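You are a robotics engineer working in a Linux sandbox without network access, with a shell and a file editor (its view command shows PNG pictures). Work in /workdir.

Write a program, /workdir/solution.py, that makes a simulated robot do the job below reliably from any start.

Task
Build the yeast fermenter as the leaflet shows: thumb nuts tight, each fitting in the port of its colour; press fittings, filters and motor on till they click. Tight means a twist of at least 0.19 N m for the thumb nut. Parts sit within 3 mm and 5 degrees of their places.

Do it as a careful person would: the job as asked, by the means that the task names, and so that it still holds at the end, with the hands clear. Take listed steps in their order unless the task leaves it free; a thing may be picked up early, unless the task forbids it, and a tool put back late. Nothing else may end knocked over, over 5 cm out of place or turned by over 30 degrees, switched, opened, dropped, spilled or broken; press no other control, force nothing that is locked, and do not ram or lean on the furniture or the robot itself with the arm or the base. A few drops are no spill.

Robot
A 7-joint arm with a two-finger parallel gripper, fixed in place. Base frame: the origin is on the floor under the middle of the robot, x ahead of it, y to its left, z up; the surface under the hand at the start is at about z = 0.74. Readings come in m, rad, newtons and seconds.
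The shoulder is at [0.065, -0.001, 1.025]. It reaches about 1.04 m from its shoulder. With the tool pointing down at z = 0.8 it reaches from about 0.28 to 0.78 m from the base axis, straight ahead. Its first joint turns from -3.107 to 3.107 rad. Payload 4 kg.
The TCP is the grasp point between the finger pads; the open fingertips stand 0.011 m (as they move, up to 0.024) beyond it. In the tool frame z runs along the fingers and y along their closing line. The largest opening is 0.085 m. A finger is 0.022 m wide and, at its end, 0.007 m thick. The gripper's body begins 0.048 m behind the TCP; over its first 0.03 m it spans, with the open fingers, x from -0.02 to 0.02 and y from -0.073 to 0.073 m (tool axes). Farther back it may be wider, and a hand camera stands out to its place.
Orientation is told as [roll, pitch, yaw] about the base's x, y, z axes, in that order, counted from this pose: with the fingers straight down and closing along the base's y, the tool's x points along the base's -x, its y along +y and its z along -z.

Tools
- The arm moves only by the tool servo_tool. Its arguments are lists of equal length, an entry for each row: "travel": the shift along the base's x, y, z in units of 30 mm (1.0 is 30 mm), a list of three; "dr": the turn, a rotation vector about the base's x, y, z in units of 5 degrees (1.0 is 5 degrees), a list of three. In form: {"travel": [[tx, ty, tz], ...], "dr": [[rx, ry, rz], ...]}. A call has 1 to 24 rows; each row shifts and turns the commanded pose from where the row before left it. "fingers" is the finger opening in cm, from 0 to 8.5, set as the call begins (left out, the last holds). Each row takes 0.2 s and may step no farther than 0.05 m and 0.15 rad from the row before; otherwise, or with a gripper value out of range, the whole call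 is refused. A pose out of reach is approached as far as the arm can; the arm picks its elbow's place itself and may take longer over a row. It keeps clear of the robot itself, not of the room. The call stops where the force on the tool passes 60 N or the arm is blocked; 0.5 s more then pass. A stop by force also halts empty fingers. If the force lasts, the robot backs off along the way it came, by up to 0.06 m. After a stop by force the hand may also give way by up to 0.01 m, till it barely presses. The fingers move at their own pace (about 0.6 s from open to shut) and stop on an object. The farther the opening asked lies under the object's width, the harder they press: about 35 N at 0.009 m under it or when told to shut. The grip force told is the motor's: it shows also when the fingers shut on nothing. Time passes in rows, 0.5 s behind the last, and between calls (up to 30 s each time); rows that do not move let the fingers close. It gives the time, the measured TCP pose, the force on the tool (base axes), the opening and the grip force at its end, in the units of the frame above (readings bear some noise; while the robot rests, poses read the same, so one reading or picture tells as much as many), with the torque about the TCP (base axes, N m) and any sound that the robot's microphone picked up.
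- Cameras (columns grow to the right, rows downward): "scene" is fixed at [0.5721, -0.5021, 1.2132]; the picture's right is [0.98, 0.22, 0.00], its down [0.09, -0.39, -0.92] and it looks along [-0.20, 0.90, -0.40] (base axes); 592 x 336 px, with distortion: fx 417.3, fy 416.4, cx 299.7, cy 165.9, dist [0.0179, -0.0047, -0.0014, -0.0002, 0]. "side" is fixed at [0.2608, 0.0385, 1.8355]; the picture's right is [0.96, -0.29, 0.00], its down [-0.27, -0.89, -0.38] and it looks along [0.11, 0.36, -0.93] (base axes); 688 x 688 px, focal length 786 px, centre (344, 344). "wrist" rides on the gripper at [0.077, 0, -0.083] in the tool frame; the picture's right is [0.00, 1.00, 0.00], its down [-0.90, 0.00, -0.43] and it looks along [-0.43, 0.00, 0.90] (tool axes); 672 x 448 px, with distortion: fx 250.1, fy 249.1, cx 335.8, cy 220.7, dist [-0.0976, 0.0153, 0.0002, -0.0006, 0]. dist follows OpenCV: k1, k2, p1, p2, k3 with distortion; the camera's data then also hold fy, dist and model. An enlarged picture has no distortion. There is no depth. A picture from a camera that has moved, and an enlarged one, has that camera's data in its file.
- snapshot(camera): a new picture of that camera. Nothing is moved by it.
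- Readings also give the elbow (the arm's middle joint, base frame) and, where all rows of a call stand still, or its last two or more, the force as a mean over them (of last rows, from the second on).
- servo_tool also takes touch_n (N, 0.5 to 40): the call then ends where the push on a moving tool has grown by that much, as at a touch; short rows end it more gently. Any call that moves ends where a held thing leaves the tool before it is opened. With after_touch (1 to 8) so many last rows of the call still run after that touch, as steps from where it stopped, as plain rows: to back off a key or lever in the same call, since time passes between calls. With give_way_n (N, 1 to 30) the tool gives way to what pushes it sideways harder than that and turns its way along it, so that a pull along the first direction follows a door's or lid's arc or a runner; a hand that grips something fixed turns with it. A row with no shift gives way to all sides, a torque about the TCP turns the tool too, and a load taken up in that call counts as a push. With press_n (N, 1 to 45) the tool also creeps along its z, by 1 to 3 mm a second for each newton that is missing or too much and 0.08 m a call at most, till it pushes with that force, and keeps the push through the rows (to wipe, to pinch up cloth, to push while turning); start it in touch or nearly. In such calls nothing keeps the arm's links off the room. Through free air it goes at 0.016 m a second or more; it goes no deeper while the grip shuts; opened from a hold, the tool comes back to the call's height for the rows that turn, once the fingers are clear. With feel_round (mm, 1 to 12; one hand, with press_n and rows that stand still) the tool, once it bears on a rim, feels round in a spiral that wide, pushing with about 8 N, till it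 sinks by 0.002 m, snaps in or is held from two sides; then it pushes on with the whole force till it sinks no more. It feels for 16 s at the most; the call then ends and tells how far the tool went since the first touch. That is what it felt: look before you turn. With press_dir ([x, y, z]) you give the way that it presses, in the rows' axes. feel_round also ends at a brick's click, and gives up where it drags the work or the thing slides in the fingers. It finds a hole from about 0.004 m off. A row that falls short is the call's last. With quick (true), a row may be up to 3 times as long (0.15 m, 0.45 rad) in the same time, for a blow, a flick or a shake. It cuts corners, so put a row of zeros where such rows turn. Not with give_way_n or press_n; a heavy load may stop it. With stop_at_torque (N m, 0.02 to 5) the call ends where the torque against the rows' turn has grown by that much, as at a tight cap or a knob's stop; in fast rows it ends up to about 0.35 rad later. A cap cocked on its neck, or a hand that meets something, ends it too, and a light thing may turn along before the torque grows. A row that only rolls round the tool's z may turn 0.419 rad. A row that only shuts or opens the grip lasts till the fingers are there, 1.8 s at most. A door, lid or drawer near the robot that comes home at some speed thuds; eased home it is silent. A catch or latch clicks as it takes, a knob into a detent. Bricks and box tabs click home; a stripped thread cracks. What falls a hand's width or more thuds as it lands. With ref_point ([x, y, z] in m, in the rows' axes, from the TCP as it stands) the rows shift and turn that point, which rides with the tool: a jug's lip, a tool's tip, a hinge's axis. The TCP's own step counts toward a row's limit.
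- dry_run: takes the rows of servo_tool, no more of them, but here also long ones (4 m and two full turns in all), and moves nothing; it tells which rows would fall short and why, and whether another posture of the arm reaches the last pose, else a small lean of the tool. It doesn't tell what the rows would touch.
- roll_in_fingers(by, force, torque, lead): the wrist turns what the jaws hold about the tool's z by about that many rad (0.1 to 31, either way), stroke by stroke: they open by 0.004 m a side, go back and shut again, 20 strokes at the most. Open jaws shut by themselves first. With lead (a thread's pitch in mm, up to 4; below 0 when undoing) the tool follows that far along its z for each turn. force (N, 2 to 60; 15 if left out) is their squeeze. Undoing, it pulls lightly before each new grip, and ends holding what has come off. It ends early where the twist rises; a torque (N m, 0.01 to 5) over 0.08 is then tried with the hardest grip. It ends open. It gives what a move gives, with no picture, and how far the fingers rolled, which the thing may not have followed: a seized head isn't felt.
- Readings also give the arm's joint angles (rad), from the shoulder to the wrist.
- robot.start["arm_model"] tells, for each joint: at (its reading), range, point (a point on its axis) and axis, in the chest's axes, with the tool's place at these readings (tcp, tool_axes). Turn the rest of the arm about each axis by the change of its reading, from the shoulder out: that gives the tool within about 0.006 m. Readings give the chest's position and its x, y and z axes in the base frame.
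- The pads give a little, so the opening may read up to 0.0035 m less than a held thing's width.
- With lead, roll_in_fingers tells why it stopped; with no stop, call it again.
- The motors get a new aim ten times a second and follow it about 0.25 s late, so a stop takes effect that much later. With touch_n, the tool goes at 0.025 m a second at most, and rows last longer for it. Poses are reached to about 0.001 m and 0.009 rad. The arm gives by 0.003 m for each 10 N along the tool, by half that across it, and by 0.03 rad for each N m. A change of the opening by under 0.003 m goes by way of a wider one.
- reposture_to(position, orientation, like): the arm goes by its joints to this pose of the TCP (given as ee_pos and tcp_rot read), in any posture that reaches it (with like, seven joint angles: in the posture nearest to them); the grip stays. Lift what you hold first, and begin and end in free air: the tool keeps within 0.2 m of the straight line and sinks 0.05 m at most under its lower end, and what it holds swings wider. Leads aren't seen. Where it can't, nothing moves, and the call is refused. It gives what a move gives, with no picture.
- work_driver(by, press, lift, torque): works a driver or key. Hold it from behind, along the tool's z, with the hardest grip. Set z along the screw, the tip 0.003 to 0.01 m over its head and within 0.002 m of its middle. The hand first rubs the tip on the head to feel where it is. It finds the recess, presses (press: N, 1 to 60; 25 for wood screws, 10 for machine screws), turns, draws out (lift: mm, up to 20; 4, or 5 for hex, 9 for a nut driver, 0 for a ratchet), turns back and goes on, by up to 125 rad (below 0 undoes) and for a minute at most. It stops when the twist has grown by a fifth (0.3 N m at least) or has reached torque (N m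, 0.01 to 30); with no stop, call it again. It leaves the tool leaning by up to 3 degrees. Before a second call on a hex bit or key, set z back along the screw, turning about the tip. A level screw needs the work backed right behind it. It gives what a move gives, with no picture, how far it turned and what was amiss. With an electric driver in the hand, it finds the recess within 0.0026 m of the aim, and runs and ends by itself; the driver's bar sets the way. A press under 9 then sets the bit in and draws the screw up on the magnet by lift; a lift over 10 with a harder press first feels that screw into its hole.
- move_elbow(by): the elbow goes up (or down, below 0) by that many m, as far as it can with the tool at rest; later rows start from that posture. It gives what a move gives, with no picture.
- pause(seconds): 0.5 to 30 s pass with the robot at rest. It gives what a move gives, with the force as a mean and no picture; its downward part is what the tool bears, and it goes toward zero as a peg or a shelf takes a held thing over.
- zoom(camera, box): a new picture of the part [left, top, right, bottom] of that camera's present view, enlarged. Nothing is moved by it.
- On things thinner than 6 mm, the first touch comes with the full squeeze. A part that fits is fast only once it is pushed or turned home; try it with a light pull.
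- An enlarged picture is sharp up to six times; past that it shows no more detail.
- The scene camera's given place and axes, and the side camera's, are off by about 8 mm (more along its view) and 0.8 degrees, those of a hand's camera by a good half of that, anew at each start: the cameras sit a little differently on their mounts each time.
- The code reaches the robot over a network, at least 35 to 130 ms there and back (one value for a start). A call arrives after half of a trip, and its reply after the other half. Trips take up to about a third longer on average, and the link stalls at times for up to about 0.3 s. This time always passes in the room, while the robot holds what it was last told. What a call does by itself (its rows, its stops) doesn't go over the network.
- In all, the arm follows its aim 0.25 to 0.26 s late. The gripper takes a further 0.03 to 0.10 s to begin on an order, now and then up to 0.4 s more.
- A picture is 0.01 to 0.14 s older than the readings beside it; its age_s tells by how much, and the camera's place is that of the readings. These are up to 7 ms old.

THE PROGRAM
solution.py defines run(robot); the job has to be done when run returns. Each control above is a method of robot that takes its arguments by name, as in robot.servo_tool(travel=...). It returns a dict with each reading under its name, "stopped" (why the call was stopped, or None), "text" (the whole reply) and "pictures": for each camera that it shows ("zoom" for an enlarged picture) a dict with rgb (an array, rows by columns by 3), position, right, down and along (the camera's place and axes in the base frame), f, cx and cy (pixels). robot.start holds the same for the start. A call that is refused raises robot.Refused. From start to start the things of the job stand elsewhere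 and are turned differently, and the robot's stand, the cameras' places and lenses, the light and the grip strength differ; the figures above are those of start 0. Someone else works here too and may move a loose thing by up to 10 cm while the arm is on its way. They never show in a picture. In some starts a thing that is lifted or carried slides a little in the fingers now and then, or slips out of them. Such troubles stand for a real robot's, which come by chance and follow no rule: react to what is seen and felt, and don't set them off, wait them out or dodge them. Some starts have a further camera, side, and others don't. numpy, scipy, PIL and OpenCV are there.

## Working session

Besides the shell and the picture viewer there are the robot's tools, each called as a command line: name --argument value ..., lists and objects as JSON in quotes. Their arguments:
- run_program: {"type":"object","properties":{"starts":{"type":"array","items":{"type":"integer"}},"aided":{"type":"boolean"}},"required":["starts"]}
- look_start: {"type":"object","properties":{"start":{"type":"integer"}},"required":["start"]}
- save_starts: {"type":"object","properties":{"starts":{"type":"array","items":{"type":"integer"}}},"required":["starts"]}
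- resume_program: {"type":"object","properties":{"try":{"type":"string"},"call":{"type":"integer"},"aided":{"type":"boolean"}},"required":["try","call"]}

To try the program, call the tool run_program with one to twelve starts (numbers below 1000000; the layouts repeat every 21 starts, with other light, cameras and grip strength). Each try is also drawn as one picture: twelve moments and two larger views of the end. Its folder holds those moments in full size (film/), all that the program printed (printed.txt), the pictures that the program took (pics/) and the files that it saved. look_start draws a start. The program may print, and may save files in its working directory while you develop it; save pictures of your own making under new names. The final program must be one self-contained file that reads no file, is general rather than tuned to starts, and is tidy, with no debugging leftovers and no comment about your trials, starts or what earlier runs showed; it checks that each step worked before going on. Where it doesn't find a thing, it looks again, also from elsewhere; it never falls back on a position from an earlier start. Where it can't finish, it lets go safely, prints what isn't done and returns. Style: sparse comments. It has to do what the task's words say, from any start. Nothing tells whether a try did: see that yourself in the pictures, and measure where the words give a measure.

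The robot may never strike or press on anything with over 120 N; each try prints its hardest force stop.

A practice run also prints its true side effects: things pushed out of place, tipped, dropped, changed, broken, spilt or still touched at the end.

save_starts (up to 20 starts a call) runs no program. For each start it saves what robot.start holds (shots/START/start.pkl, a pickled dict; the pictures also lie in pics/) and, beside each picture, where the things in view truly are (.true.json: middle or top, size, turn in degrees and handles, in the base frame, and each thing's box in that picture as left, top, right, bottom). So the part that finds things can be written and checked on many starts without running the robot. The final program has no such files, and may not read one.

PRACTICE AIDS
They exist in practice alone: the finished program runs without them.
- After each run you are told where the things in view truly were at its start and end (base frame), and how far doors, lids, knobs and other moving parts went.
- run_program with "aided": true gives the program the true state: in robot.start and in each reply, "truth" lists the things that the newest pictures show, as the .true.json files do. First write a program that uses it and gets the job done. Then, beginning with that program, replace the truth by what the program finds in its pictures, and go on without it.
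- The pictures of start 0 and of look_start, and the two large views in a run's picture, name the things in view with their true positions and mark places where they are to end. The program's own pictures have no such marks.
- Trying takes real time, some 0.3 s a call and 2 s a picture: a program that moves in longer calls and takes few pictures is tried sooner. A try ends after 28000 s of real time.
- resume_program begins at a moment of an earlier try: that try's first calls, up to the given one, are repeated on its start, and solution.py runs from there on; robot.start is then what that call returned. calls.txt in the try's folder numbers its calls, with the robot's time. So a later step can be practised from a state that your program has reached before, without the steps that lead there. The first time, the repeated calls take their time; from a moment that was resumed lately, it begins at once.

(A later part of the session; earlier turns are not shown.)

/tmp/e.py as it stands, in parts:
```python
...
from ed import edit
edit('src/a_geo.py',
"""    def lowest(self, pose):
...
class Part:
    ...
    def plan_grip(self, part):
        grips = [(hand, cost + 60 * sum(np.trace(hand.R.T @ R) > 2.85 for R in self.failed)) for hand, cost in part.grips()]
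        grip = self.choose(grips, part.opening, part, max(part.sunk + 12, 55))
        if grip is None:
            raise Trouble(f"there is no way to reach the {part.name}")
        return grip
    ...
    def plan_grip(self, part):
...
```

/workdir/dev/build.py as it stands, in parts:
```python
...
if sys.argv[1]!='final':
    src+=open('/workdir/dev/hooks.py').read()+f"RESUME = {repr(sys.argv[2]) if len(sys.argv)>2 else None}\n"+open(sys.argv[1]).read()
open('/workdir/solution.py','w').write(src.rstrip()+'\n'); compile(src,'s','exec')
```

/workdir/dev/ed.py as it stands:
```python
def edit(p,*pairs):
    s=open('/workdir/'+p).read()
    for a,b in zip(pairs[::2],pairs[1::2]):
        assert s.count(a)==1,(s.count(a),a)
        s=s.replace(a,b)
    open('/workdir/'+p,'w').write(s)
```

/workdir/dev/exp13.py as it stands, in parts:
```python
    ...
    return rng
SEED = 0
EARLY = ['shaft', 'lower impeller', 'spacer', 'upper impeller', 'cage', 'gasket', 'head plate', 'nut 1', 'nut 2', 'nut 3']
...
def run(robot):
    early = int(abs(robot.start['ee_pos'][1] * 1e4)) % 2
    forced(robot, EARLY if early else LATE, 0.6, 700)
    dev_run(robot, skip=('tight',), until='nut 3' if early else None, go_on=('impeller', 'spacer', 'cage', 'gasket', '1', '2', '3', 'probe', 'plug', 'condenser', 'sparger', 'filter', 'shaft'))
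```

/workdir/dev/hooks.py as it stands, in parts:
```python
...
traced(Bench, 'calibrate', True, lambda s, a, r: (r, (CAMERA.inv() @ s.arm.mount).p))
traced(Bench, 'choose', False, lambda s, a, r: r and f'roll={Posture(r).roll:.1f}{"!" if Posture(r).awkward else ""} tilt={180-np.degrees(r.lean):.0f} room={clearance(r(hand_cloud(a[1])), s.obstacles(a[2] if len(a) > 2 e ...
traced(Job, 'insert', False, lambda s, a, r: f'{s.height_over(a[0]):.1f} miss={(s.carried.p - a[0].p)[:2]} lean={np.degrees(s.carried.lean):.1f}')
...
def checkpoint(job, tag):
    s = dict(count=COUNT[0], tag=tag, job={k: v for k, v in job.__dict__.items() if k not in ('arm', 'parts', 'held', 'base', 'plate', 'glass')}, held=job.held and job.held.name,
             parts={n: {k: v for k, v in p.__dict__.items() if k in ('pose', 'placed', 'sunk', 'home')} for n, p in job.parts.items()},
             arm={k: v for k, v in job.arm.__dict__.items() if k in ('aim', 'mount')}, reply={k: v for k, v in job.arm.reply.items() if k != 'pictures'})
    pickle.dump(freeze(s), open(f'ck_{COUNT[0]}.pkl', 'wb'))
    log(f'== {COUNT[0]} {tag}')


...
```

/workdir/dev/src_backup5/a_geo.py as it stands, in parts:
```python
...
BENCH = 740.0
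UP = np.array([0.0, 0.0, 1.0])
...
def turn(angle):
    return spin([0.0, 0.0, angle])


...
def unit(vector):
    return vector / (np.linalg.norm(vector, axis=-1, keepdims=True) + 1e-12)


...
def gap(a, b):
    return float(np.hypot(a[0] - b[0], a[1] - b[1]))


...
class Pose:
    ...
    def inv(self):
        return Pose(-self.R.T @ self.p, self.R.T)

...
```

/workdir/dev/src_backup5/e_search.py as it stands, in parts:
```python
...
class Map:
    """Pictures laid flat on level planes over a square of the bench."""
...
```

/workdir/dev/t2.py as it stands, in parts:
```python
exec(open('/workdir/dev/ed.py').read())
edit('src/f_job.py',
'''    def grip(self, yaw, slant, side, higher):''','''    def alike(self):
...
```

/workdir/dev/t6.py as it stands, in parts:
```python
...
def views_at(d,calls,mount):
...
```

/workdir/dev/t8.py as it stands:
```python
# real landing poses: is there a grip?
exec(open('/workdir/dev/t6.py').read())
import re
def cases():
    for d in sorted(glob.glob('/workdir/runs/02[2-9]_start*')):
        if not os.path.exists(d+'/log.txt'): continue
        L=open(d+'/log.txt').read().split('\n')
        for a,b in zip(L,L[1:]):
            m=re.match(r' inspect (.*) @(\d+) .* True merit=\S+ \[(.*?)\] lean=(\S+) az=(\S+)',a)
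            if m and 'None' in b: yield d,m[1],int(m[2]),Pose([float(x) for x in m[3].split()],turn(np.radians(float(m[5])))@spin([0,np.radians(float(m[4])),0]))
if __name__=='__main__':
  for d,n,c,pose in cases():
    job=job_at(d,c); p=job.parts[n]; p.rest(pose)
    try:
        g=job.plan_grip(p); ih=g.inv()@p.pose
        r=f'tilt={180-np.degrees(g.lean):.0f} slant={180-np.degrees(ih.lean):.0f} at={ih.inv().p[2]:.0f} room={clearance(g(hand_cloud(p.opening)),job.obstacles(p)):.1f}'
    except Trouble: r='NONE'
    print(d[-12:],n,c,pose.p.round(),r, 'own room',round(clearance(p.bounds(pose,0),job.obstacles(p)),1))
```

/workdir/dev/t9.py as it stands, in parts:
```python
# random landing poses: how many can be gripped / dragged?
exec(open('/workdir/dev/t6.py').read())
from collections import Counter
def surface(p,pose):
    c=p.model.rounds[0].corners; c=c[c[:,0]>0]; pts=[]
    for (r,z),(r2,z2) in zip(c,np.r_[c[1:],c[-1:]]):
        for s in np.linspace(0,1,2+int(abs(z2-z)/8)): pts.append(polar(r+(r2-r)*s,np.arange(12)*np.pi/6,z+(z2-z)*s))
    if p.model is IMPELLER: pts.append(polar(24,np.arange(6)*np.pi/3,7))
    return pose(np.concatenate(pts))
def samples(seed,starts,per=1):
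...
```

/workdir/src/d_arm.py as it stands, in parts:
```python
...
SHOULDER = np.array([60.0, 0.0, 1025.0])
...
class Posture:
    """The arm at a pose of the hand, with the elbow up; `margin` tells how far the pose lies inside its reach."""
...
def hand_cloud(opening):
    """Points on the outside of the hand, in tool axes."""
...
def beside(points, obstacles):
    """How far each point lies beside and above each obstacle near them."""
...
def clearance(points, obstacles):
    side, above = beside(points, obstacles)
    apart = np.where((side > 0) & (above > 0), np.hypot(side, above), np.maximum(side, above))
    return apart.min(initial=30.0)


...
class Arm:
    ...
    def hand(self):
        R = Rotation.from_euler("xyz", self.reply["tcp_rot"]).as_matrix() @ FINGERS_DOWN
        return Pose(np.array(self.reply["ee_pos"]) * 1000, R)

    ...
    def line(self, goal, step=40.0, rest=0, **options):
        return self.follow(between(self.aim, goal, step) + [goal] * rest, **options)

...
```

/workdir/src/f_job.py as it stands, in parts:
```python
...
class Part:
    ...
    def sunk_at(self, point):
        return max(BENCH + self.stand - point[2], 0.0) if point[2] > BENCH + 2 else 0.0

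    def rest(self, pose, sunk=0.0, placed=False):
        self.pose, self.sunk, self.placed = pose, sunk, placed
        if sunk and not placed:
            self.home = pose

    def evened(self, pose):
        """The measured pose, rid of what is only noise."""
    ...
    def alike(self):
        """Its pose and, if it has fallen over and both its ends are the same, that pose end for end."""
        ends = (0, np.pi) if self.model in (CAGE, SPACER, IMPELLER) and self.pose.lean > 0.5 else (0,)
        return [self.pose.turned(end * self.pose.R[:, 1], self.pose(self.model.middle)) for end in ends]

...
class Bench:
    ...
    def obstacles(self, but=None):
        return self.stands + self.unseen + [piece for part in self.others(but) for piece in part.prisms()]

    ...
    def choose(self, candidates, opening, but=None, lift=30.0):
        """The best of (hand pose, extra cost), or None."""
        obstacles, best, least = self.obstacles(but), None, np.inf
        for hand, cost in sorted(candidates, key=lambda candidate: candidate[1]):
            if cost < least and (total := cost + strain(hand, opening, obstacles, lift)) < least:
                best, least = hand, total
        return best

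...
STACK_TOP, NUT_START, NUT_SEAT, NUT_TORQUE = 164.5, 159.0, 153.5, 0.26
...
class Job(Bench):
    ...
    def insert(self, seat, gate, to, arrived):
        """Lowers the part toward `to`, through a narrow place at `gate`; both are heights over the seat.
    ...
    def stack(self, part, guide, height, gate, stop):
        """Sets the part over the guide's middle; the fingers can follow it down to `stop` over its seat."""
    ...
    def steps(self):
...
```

```bash
cd /workdir && sed -i "s#edit('src/a_geo.py'#edit('src/b_models.py'#" /tmp/e.py && python3 /tmp/e.py && sed -i 's/g=job.plan_grip(p); ih=g.inv()@p.pose/G=job.plan_grip(p); g=G.hand; ih=g.inv()@p.pose/; s/hand_cloud(p.opening)/hand_cloud(G.opening)/; s/r=f.tilt=/r=f'"'"'{G[1:]} tilt=/' dev/t8.py && time python3 dev/t8.py && { (time python3 dev/t9.py 0 > /tmp/o0) 2>&1 | grep real & python3 dev/t9.py 1 > /tmp/o1; wait; paste /tmp/o0 /tmp/o1; }
```

```text
/022_start12 shaft 105 [472. 171. 776.] (18, np.float64(218.57660961936364), True) tilt=19 slant=118 at=72 room=4.6 own room -5.7
s/022_start3 nut 3 460 [305. 336. 740.] (41.5, np.float64(30.132741228718338), False) tilt=18 slant=18 at=30 room=0.7 own room 0.9
s/022_start4 green probe 285 [574. 253. 746.] NONE own room -1.7
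s/022_start4 red probe 420 [677. -26. 746.] (19, np.float64(202.58), True) tilt=0 slant=88 at=43 room=4.5 own room 0.6
s/022_start7 yellow probe 276 [ 318. -526.  748.] (30.0, np.float64(188.77580409572784), False) tilt=15 slant=75 at=123 room=4.6 own room 14.9
s/022_start8 plug 629 [507. -63. 749.] (49, np.float64(198.235987755983), True) tilt=15 slant=90 at=21 room=3.8 own room 15.7
s/022_start9 spacer 574 [ 418. -131.  740.] (22, np.float64(197.0), True) tilt=0 slant=0 at=41 room=6.1 own room 5.7
023_start104 green probe 332 [585. 360. 749.] (19, np.float64(179.0), True) tilt=0 slant=90 at=67 room=7.7 own room 16.0
Still running in the background as job /tmp/bash_jobs.1000/c7dab70003cd (pid 4150).
real	0m34.062s
user	0m34.017s
sys	0m0.100s
```

```bash
cat /tmp/bash_jobs.1000/c7dab70003cd/stdout | tail -14
```

```text
023_start104 green probe 332 [585. 360. 749.] (19, np.float64(179.0), True) tilt=0 slant=90 at=67 room=7.7 own room 16.0
real	9m27.777s
shaft free 0 / 2 wall 0 / 16	shaft free 0 / 2 wall 4 / 16
lower impeller free 0 / 6 wall 0 / 12	lower impeller free 0 / 2 wall 0 / 16
spacer free 0 / 8 wall 0 / 10	spacer free 0 / 10 wall 0 / 8
nut 1 free 0 / 9 wall 2 / 9	nut 1 free 0 / 6 wall 5 / 12
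nut 3 free 1 / 5 wall 2 / 13	nut 3 free 1 / 10 wall 0 / 8
yellow probe free 0 / 1 wall 2 / 17	yellow probe free 0 / 5 wall 1 / 13
green probe free 0 / 1 wall 0 / 17	green probe free 0 / 1 wall 0 / 17
plug free 0 / 4 wall 0 / 11	plug free 0 / 8 wall 2 / 10
condenser free 0 / 3 wall 0 / 12	condenser free 0 / 2 wall 2 / 16
sparger free 0 / 1 wall 0 / 14	sparger free 0 / 3 wall 2 / 15
orange filter free 0 / 7 wall 0 / 8	orange filter free 0 / 7 wall 1 / 11
motor free 0 / 7 wall 0 / 8	motor free 0 / 8 wall 0 / 10
```

```bash
cd /workdir && python3 - <<'E'
import sys; sys.path.insert(0,'/workdir/dev')
from ed import edit
edit('dev/hooks.py',
"""r and f'roll={Posture(r).roll:.1f}{"!" if Posture(r).awkward else ""} tilt={180-np.degrees(r.lean):.0f} room={clearance(r(hand_cloud(a[1])), s.obstacles(a[2] if len(a) > 2 else None)):.1f} reach={Posture(r).margin:.0f}')""",
"""r and f'{"PINCH " * r.makeshift}roll={Posture(r.hand).roll:.1f}{"!" if Posture(r.hand).awkward else ""} tilt={180-np.degrees(r.hand.lean):.0f} room={clearance(r.hand(hand_cloud(r.opening)), s.obstacles(a[1] if len(a) > 1 else None)):.1f} reach={Posture(r.hand).margin:.0f}')""",
"('arm', 'parts', 'held', 'base', 'plate', 'glass')","('arm', 'parts', 'held', 'base', 'plate', 'glass', 'grip')")
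E
cat > dev/t10.py <<'E'
# regrip chains from random landing poses
exec(open('/workdir/dev/t9.py').read().split("if __name__")[0])
MAPS={}
def with_map(job,s):
    if s not in MAPS:
        MAPS.clear(); m=job.first_map; d=f'/workdir/runs/023_start{s}'
        MAPS[s]=Map(views_at(d,[c for _,c in m[1]],job.arm.mount),job.middle,600,m[2])
    job.last_map=MAPS[s]
def seat_of(job,p):
    a=dict(job.steps())[p.name].args
    if a[1].__name__=='stack': return job.base.pose@Pose(a[3]*UP),a[5],STACK_TOP+14-a[3]
    if 'nut' in p.name: return job.base.pose@Pose(a[2]+NUT_START*UP),0,16.5
    return job.parts[a[2]].pose@Pose(a[3]),0,a[4]+14
def chain(job,p):
    out=[f'L{np.degrees(p.pose.lean):.0f}']; seat,stop,clear=seat_of(job,p)
    for _ in range(5):
        job.held=None
        try: G=job.plan_grip(p)
        except Trouble: return out+['NOGRIP']
        g=G.hand; job.grip=G; p.pose=min(p.alike(),key=lambda q:q.R[:,2]@g.R[:,2]); job.held,job.in_hand=p,g.inv()@p.pose
        job.arm.reply=dict(job.arm.reply,grip_width=(G.opening-7 if G.makeshift else p.width)/1000)
        sl=180-np.degrees(job.in_hand.lean); out.append('P'*G.makeshift+f'{sl:.0f}')
        if not G.makeshift and sl<47:
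            if job.choose([job.placing(seat@Pose(stop*UP,turn(y))) for y in np.arange(24)*np.pi/12],lift=clear-stop): return out+['ok']
            out.append('noseat')
        if p.home and not G.makeshift and sl<61:
            if c:=job.choose([job.placing(p.home@Pose(R=turn(y))) for y in np.arange(24)*np.pi/12],lift=p.stand):
                p.rest(c.hand@job.in_hand,p.sunk_at(p.home.p)); out.append('home'); continue
        c=job.choose([*job.free_spots(p),job.placing(p.pose,600)],lift=20)
        if c is None: return out+['NOPLACE']
        p.rest(p.evened(c.hand@job.in_hand)); out.append(f'L{np.degrees(p.pose.lean):.0f}'+'(same)'*(c.cost==600))
    return out+['LOOP']
if __name__=='__main__':
    for s,job,p,wall in samples(int(sys.argv[1]),range(100,112)[int(sys.argv[1])%2::2][:int(sys.argv[2])],1):
        with_map(job,s); t=time.time(); at=p.pose.p.round(); print(s,p.name,' '.join(chain(job,p)),f'{time.time()-t:.0f}s',flush=True)
E
timeout 550 python3 dev/t10.py 2 3 > /tmp/o0 2>&1 & timeout 550 python3 dev/t10.py 3 3 > /tmp/o1 2>&1; wait; cat /tmp/o0 /tmp/o1
```

```text
Traceback (most recent call last):
  File "/workdir/dev/t10.py", line 35, in <module>
    with_map(job,s); t=time.time(); at=p.pose.p.round(); print(s,p.name,' '.join(chain(job,p)),f'{time.time()-t:.0f}s',flush=True)
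                                                                                 ~~~~~^^^^^^^
  File "/workdir/dev/t10.py", line 31, in chain
    p.rest(p.evened(c.hand@job.in_hand)); out.append(f'L{np.degrees(p.pose.lean):.0f}'+'(same)'*(c.cost==600))
                                                                                       ~~~~~~~~^^~~~~~~~~~~~~
TypeError: can't multiply sequence by non-int of type 'numpy.bool'
Traceback (most recent call last):
  File "/workdir/dev/t10.py", line 35, in <module>
    with_map(job,s); t=time.time(); at=p.pose.p.round(); print(s,p.name,' '.join(chain(job,p)),f'{time.time()-t:.0f}s',flush=True)
                                                                                 ~~~~~^^^^^^^
  File "/workdir/dev/t10.py", line 31, in chain
    p.rest(p.evened(c.hand@job.in_hand)); out.append(f'L{np.degrees(p.pose.lean):.0f}'+'(same)'*(c.cost==600))
                                                                                       ~~~~~~~~^^~~~~~~~~~~~~
TypeError: can't multiply sequence by non-int of type 'numpy.bool'
```

```bash
cd /workdir && sed -i "s/\*(c.cost==600)/*int(c.cost==600)/" dev/t10.py; timeout 550 python3 dev/t10.py 2 3 > /tmp/o0 2>&1 & timeout 550 python3 dev/t10.py 3 3 > /tmp/o1 2>&1; wait; paste /tmp/o0 /tmp/o1 | column -t -s$'\t'
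```

```text
bash: column: command not found
```

```bash
paste -d'|' /tmp/o0 /tmp/o1
```

```text
100 shaft L92 90 L92 34 ok 1s|101 shaft L92 P92 L92 42 ok 1s
100 lower impeller L0 0 ok 0s|101 lower impeller L0 0 ok 0s
100 spacer L90 50 L0 0 ok 2s|101 spacer L90 75 L90 34 ok 1s
100 nut 1 L180 150 L90 34 ok 1s|101 nut 1 L52 P82 L52 42 ok 4s
100 nut 3 L52 75 L52 34 ok 1s|101 nut 3 L52 60 L52 42 ok 2s
100 yellow probe L88 P88 L88 42 ok 7s|101 yellow probe L88 90 L88 42 ok 0s
100 green probe L88 P103 L88 42 ok 2s|101 green probe L88 90 L88 42 ok 0s
100 plug L0 0 ok 0s|101 plug L180 165 L180 135 L90 42 ok 3s
100 condenser L90 105 L90 42 ok 1s|101 condenser L90 P90 L90 34 ok 2s
100 sparger L88 P103 L88 42 ok 2s|101 sparger L88 60 home 18 ok 0s
100 orange filter L27 0 ok 0s|101 orange filter L27 P34 L8 10 ok 19s
100 motor L0 0 ok 0s|101 motor L90 P90 L90 42 ok 1s
102 shaft L92 90 L92 34 ok 1s|103 shaft L92 120 L92 42 ok 1s
102 lower impeller L0 10 ok 0s|103 lower impeller L0 5 ok 0s
102 spacer L0 P30 L0 0 ok 12s|103 spacer L90 90 L90 42 ok 1s
102 nut 1 L52 NOGRIP 6s|103 nut 1 L52 NOGRIP 7s
102 nut 3 L52 26 ok 0s|103 nut 3 L90 P90 L52 42 ok 3s
102 yellow probe L88 P88 L88 42 ok 9s|103 yellow probe L88 42 ok 0s
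102 green probe L88 P88 L88 42 ok 3s|103 green probe L88 P88 L88 42 ok 12s
102 plug L180 P180 L180 135 L90 42 ok 15s|103 plug L0 26 ok 2s
102 condenser L90 P90 L90 42 ok 5s|103 condenser L90 P90 L90 34 ok 2s
102 sparger L88 105 L88 42 ok 0s|103 sparger L88 105 L88 42 ok 0s
102 orange filter L0 5 ok 0s|103 orange filter L139 P154 L139 150 L139 150 L139 150 L139 150 L139 LOOP 8s
102 motor L90 105 L90 42 ok 1s|103 motor L90 P90 L90 42 ok 5s
104 shaft L92 P107 L92 42 ok 2s|105 shaft L92 42 ok 0s
104 lower impeller L0 0 ok 0s|105 lower impeller L0 0 ok 0s
104 spacer L0 26 ok 1s|105 spacer L0 10 ok 1s
104 nut 1 L90 75 L52 34 ok 2s|105 nut 1 L0 26 ok 1s
104 nut 3 L0 NOGRIP 29s|105 nut 3 L0 0 ok 0s
104 yellow probe L88 P103 L88 42 ok 2s|105 yellow probe L88 P88 L88 42 ok 3s
104 green probe L88 P88 L88 42 ok 2s|105 green probe L88 34 ok 0s
|105 plug L180 180 L180 135 L90 42 ok 4s
|105 condenser L90 42 ok 0s
|105 sparger L88 90 L88 42 ok 0s
|105 orange filter L0 10 ok 1s
|105 motor L90 90 L90 42 ok 1s
```

```bash
cd /workdir && python3 - <<'E'
import sys; sys.path.insert(0,'/workdir/dev')
from ed import edit
edit('src/f_job.py',"0, -min(pose.lean, np.radians(42)))","0, -np.clip(pose.lean, None, max(0.73, pose.lean - 0.84)))")
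E
cat > /tmp/a.py <<'E'
exec(open('/workdir/dev/t10.py').read().split("if __name__")[0])
def draw(job,p):
    im=np.full((400,400,3),255,np.uint8); k=1.3; c=p.pose.p
    g=np.stack(np.meshgrid(np.arange(400),np.arange(400)),-1).reshape(-1,2); P=np.c_[(g[:,0]-200)/k+c[0],(200-g[:,1])/k+c[1],np.full(len(g),BENCH)]
    side,above=beside(P,job.obstacles(p)); h=np.where(side<0,-above,0).max(1).reshape(400,400)
    im[h>0]=np.clip(220-h[h>0]*1.2,0,255)[:,None]
    for q in surface(p,p.pose): cv2.circle(im,(int(200+(q[0]-c[0])*k),int(200-(q[1]-c[1])*k)),1,(0,0,255))
    d=unit((SHOULDER-c)[:2])*190; cv2.line(im,(int(200+d[0]*.8),int(200-d[1]*.8)),(int(200+d[0]),int(200-d[1])),(255,0,0),2)
    cv2.putText(im,f'{p.name} L{np.degrees(p.pose.lean):.0f} r={gap(c,SHOULDER):.0f}',(5,20),0,0.6,(0,120,0),2)
    return im
ims=[]
for seed,want in ((2,[(102,'nut 1'),(104,'nut 3')]),(3,[(103,'nut 1')])):
  for s,job,p,wall in samples(seed,range(100,112)[seed%2::2][:3],1):
    if (s,p.name) in want: ims.append(draw(job,p))
    if (s,p.name)==(103,'orange filter'): with_map(job,s); print(chain(job,p))
cv2.imwrite('/tmp/v.png',np.hstack(ims))
E
python3 /tmp/a.py
```

```text
Traceback (most recent call last):
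  File "/tmp/a.py", line 1, in <module>
    exec(open('/workdir/dev/t10.py').read().split("if __name__")[0])
    ~~~~^^^^^^^^^^^^^^^^^^^^^^^^^^^^^^^^^^^^^^^^^^^^^^^^^^^^^^^^^^^^
  File "<string>", line 2
    exec(open('/workdir/dev/t9.py').read().split("
                                                 ^
SyntaxError: unterminated string literal (detected at line 2)
```

View /tmp/v.png

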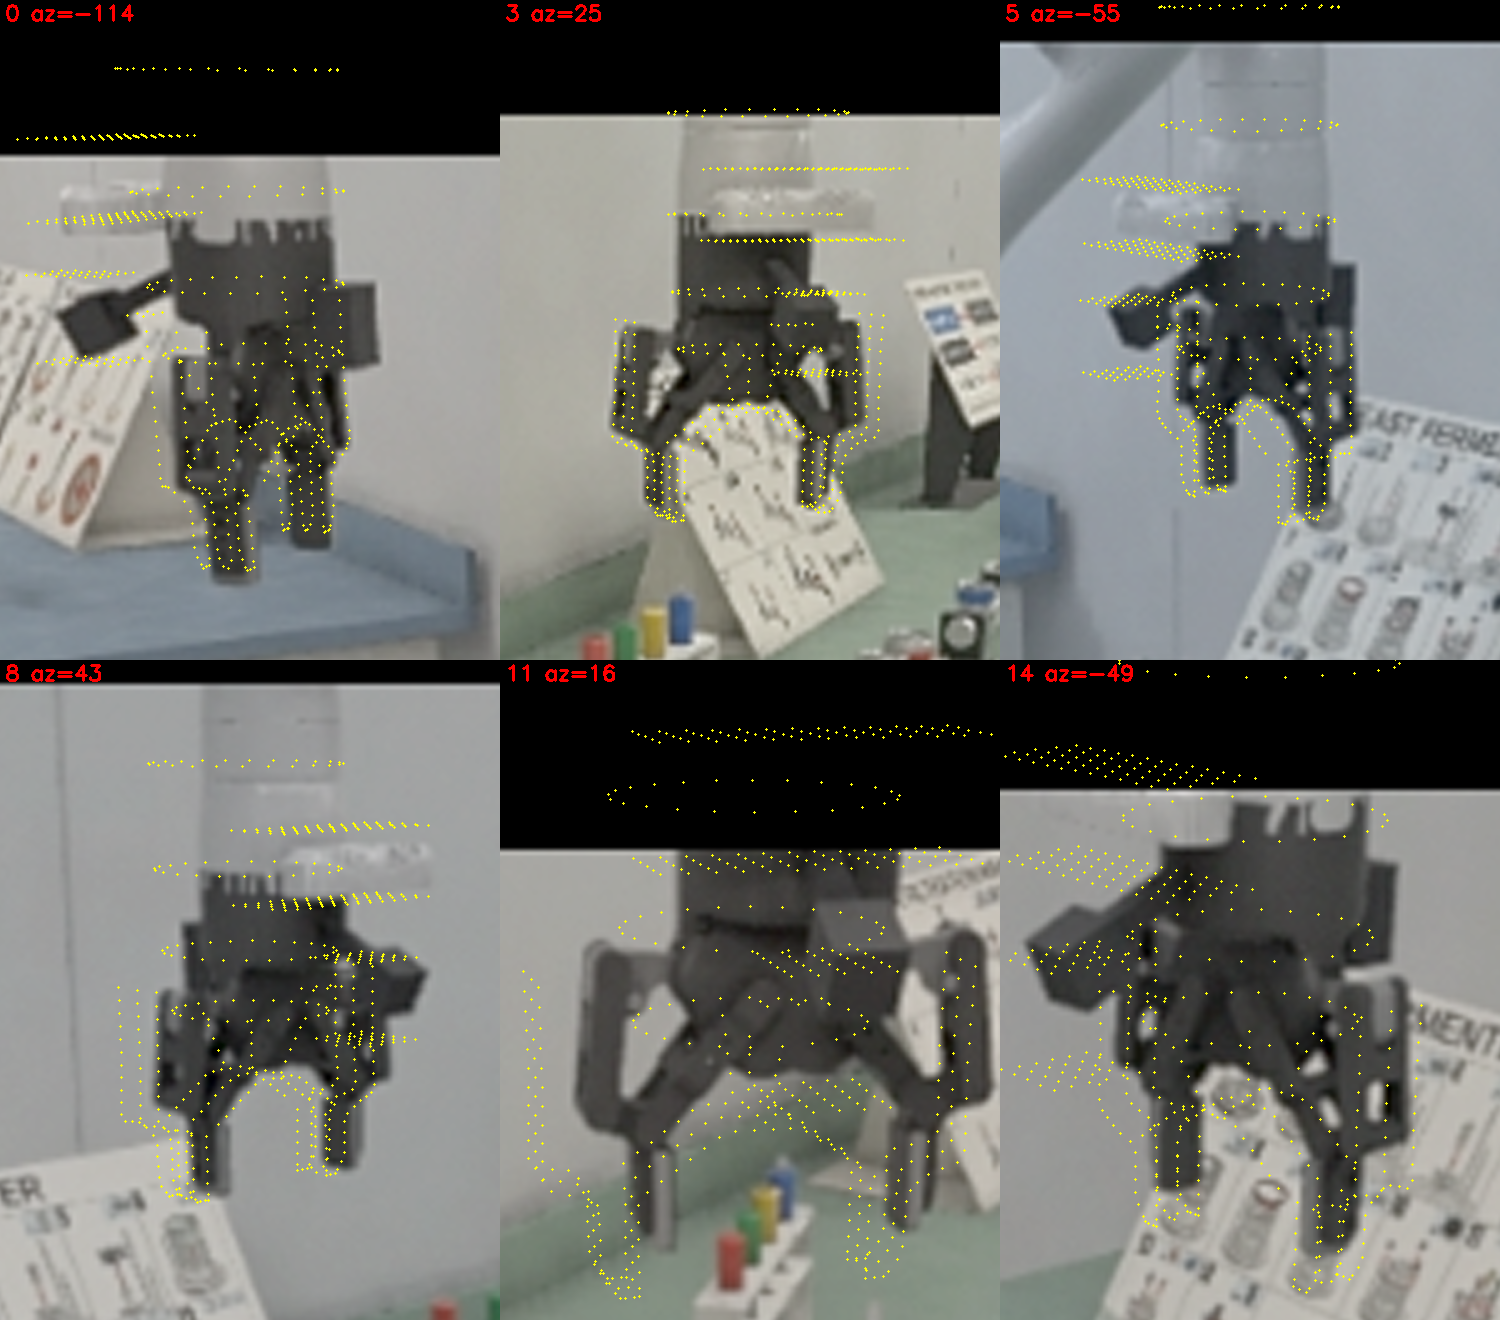

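```bash
cd /workdir && sed -i '1s/.*/exec(open("\/workdir\/dev\/t10.py").read().rsplit("if __name__",1)[0])/' /tmp/a.py && python3 /tmp/a.py && cp /tmp/v.png /tmp/v2.png
```

```text
['L139', 'P154', 'L139', '90', 'L90', '34', 'ok']
```

View /tmp/v2.png

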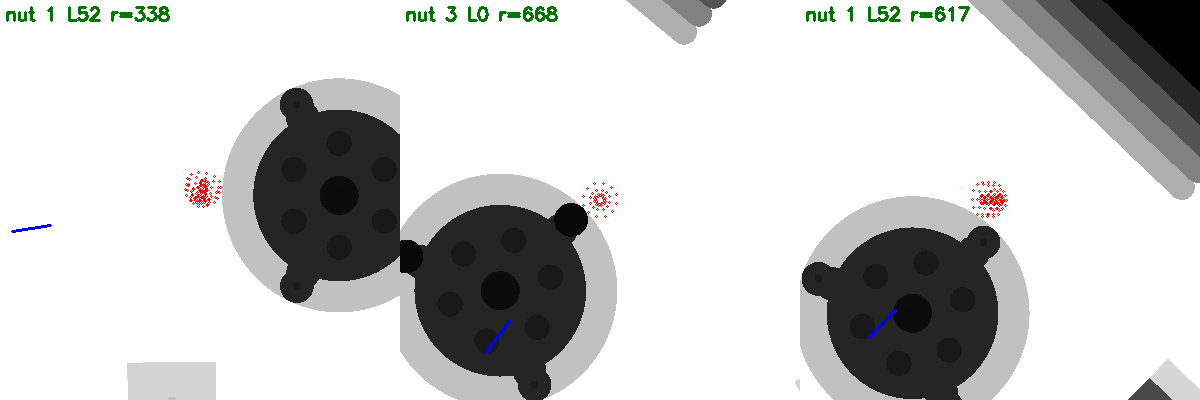

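```bash
cd /workdir && python3 - <<'E'
import sys; sys.path.insert(0,'/workdir/dev')
from ed import edit
edit('src/f_job.py',"""            heights = [0] if along > 0.97 else np.linspace(4 - half, half - 4, 2 + int(half / 7)) if along < 0.23 else []
""","""            heights = np.linspace(4 - half, half - 4, 2 + int(half / 7)) if along < 0.23 else [0] * int(along > 0.97 or half < 10)
""","0, -np.clip(pose.lean, None, max(0.73, pose.lean - 0.84)))","0, -min(pose.lean, max(0.73, pose.lean - 0.84)))")
edit('dev/exp13.py',"0.6, 700)","0.45, 1500)","SEED = 0","SEED = 1")
E
python3 dev/build.py dev/exp13.py
```

```text
(no output)
```

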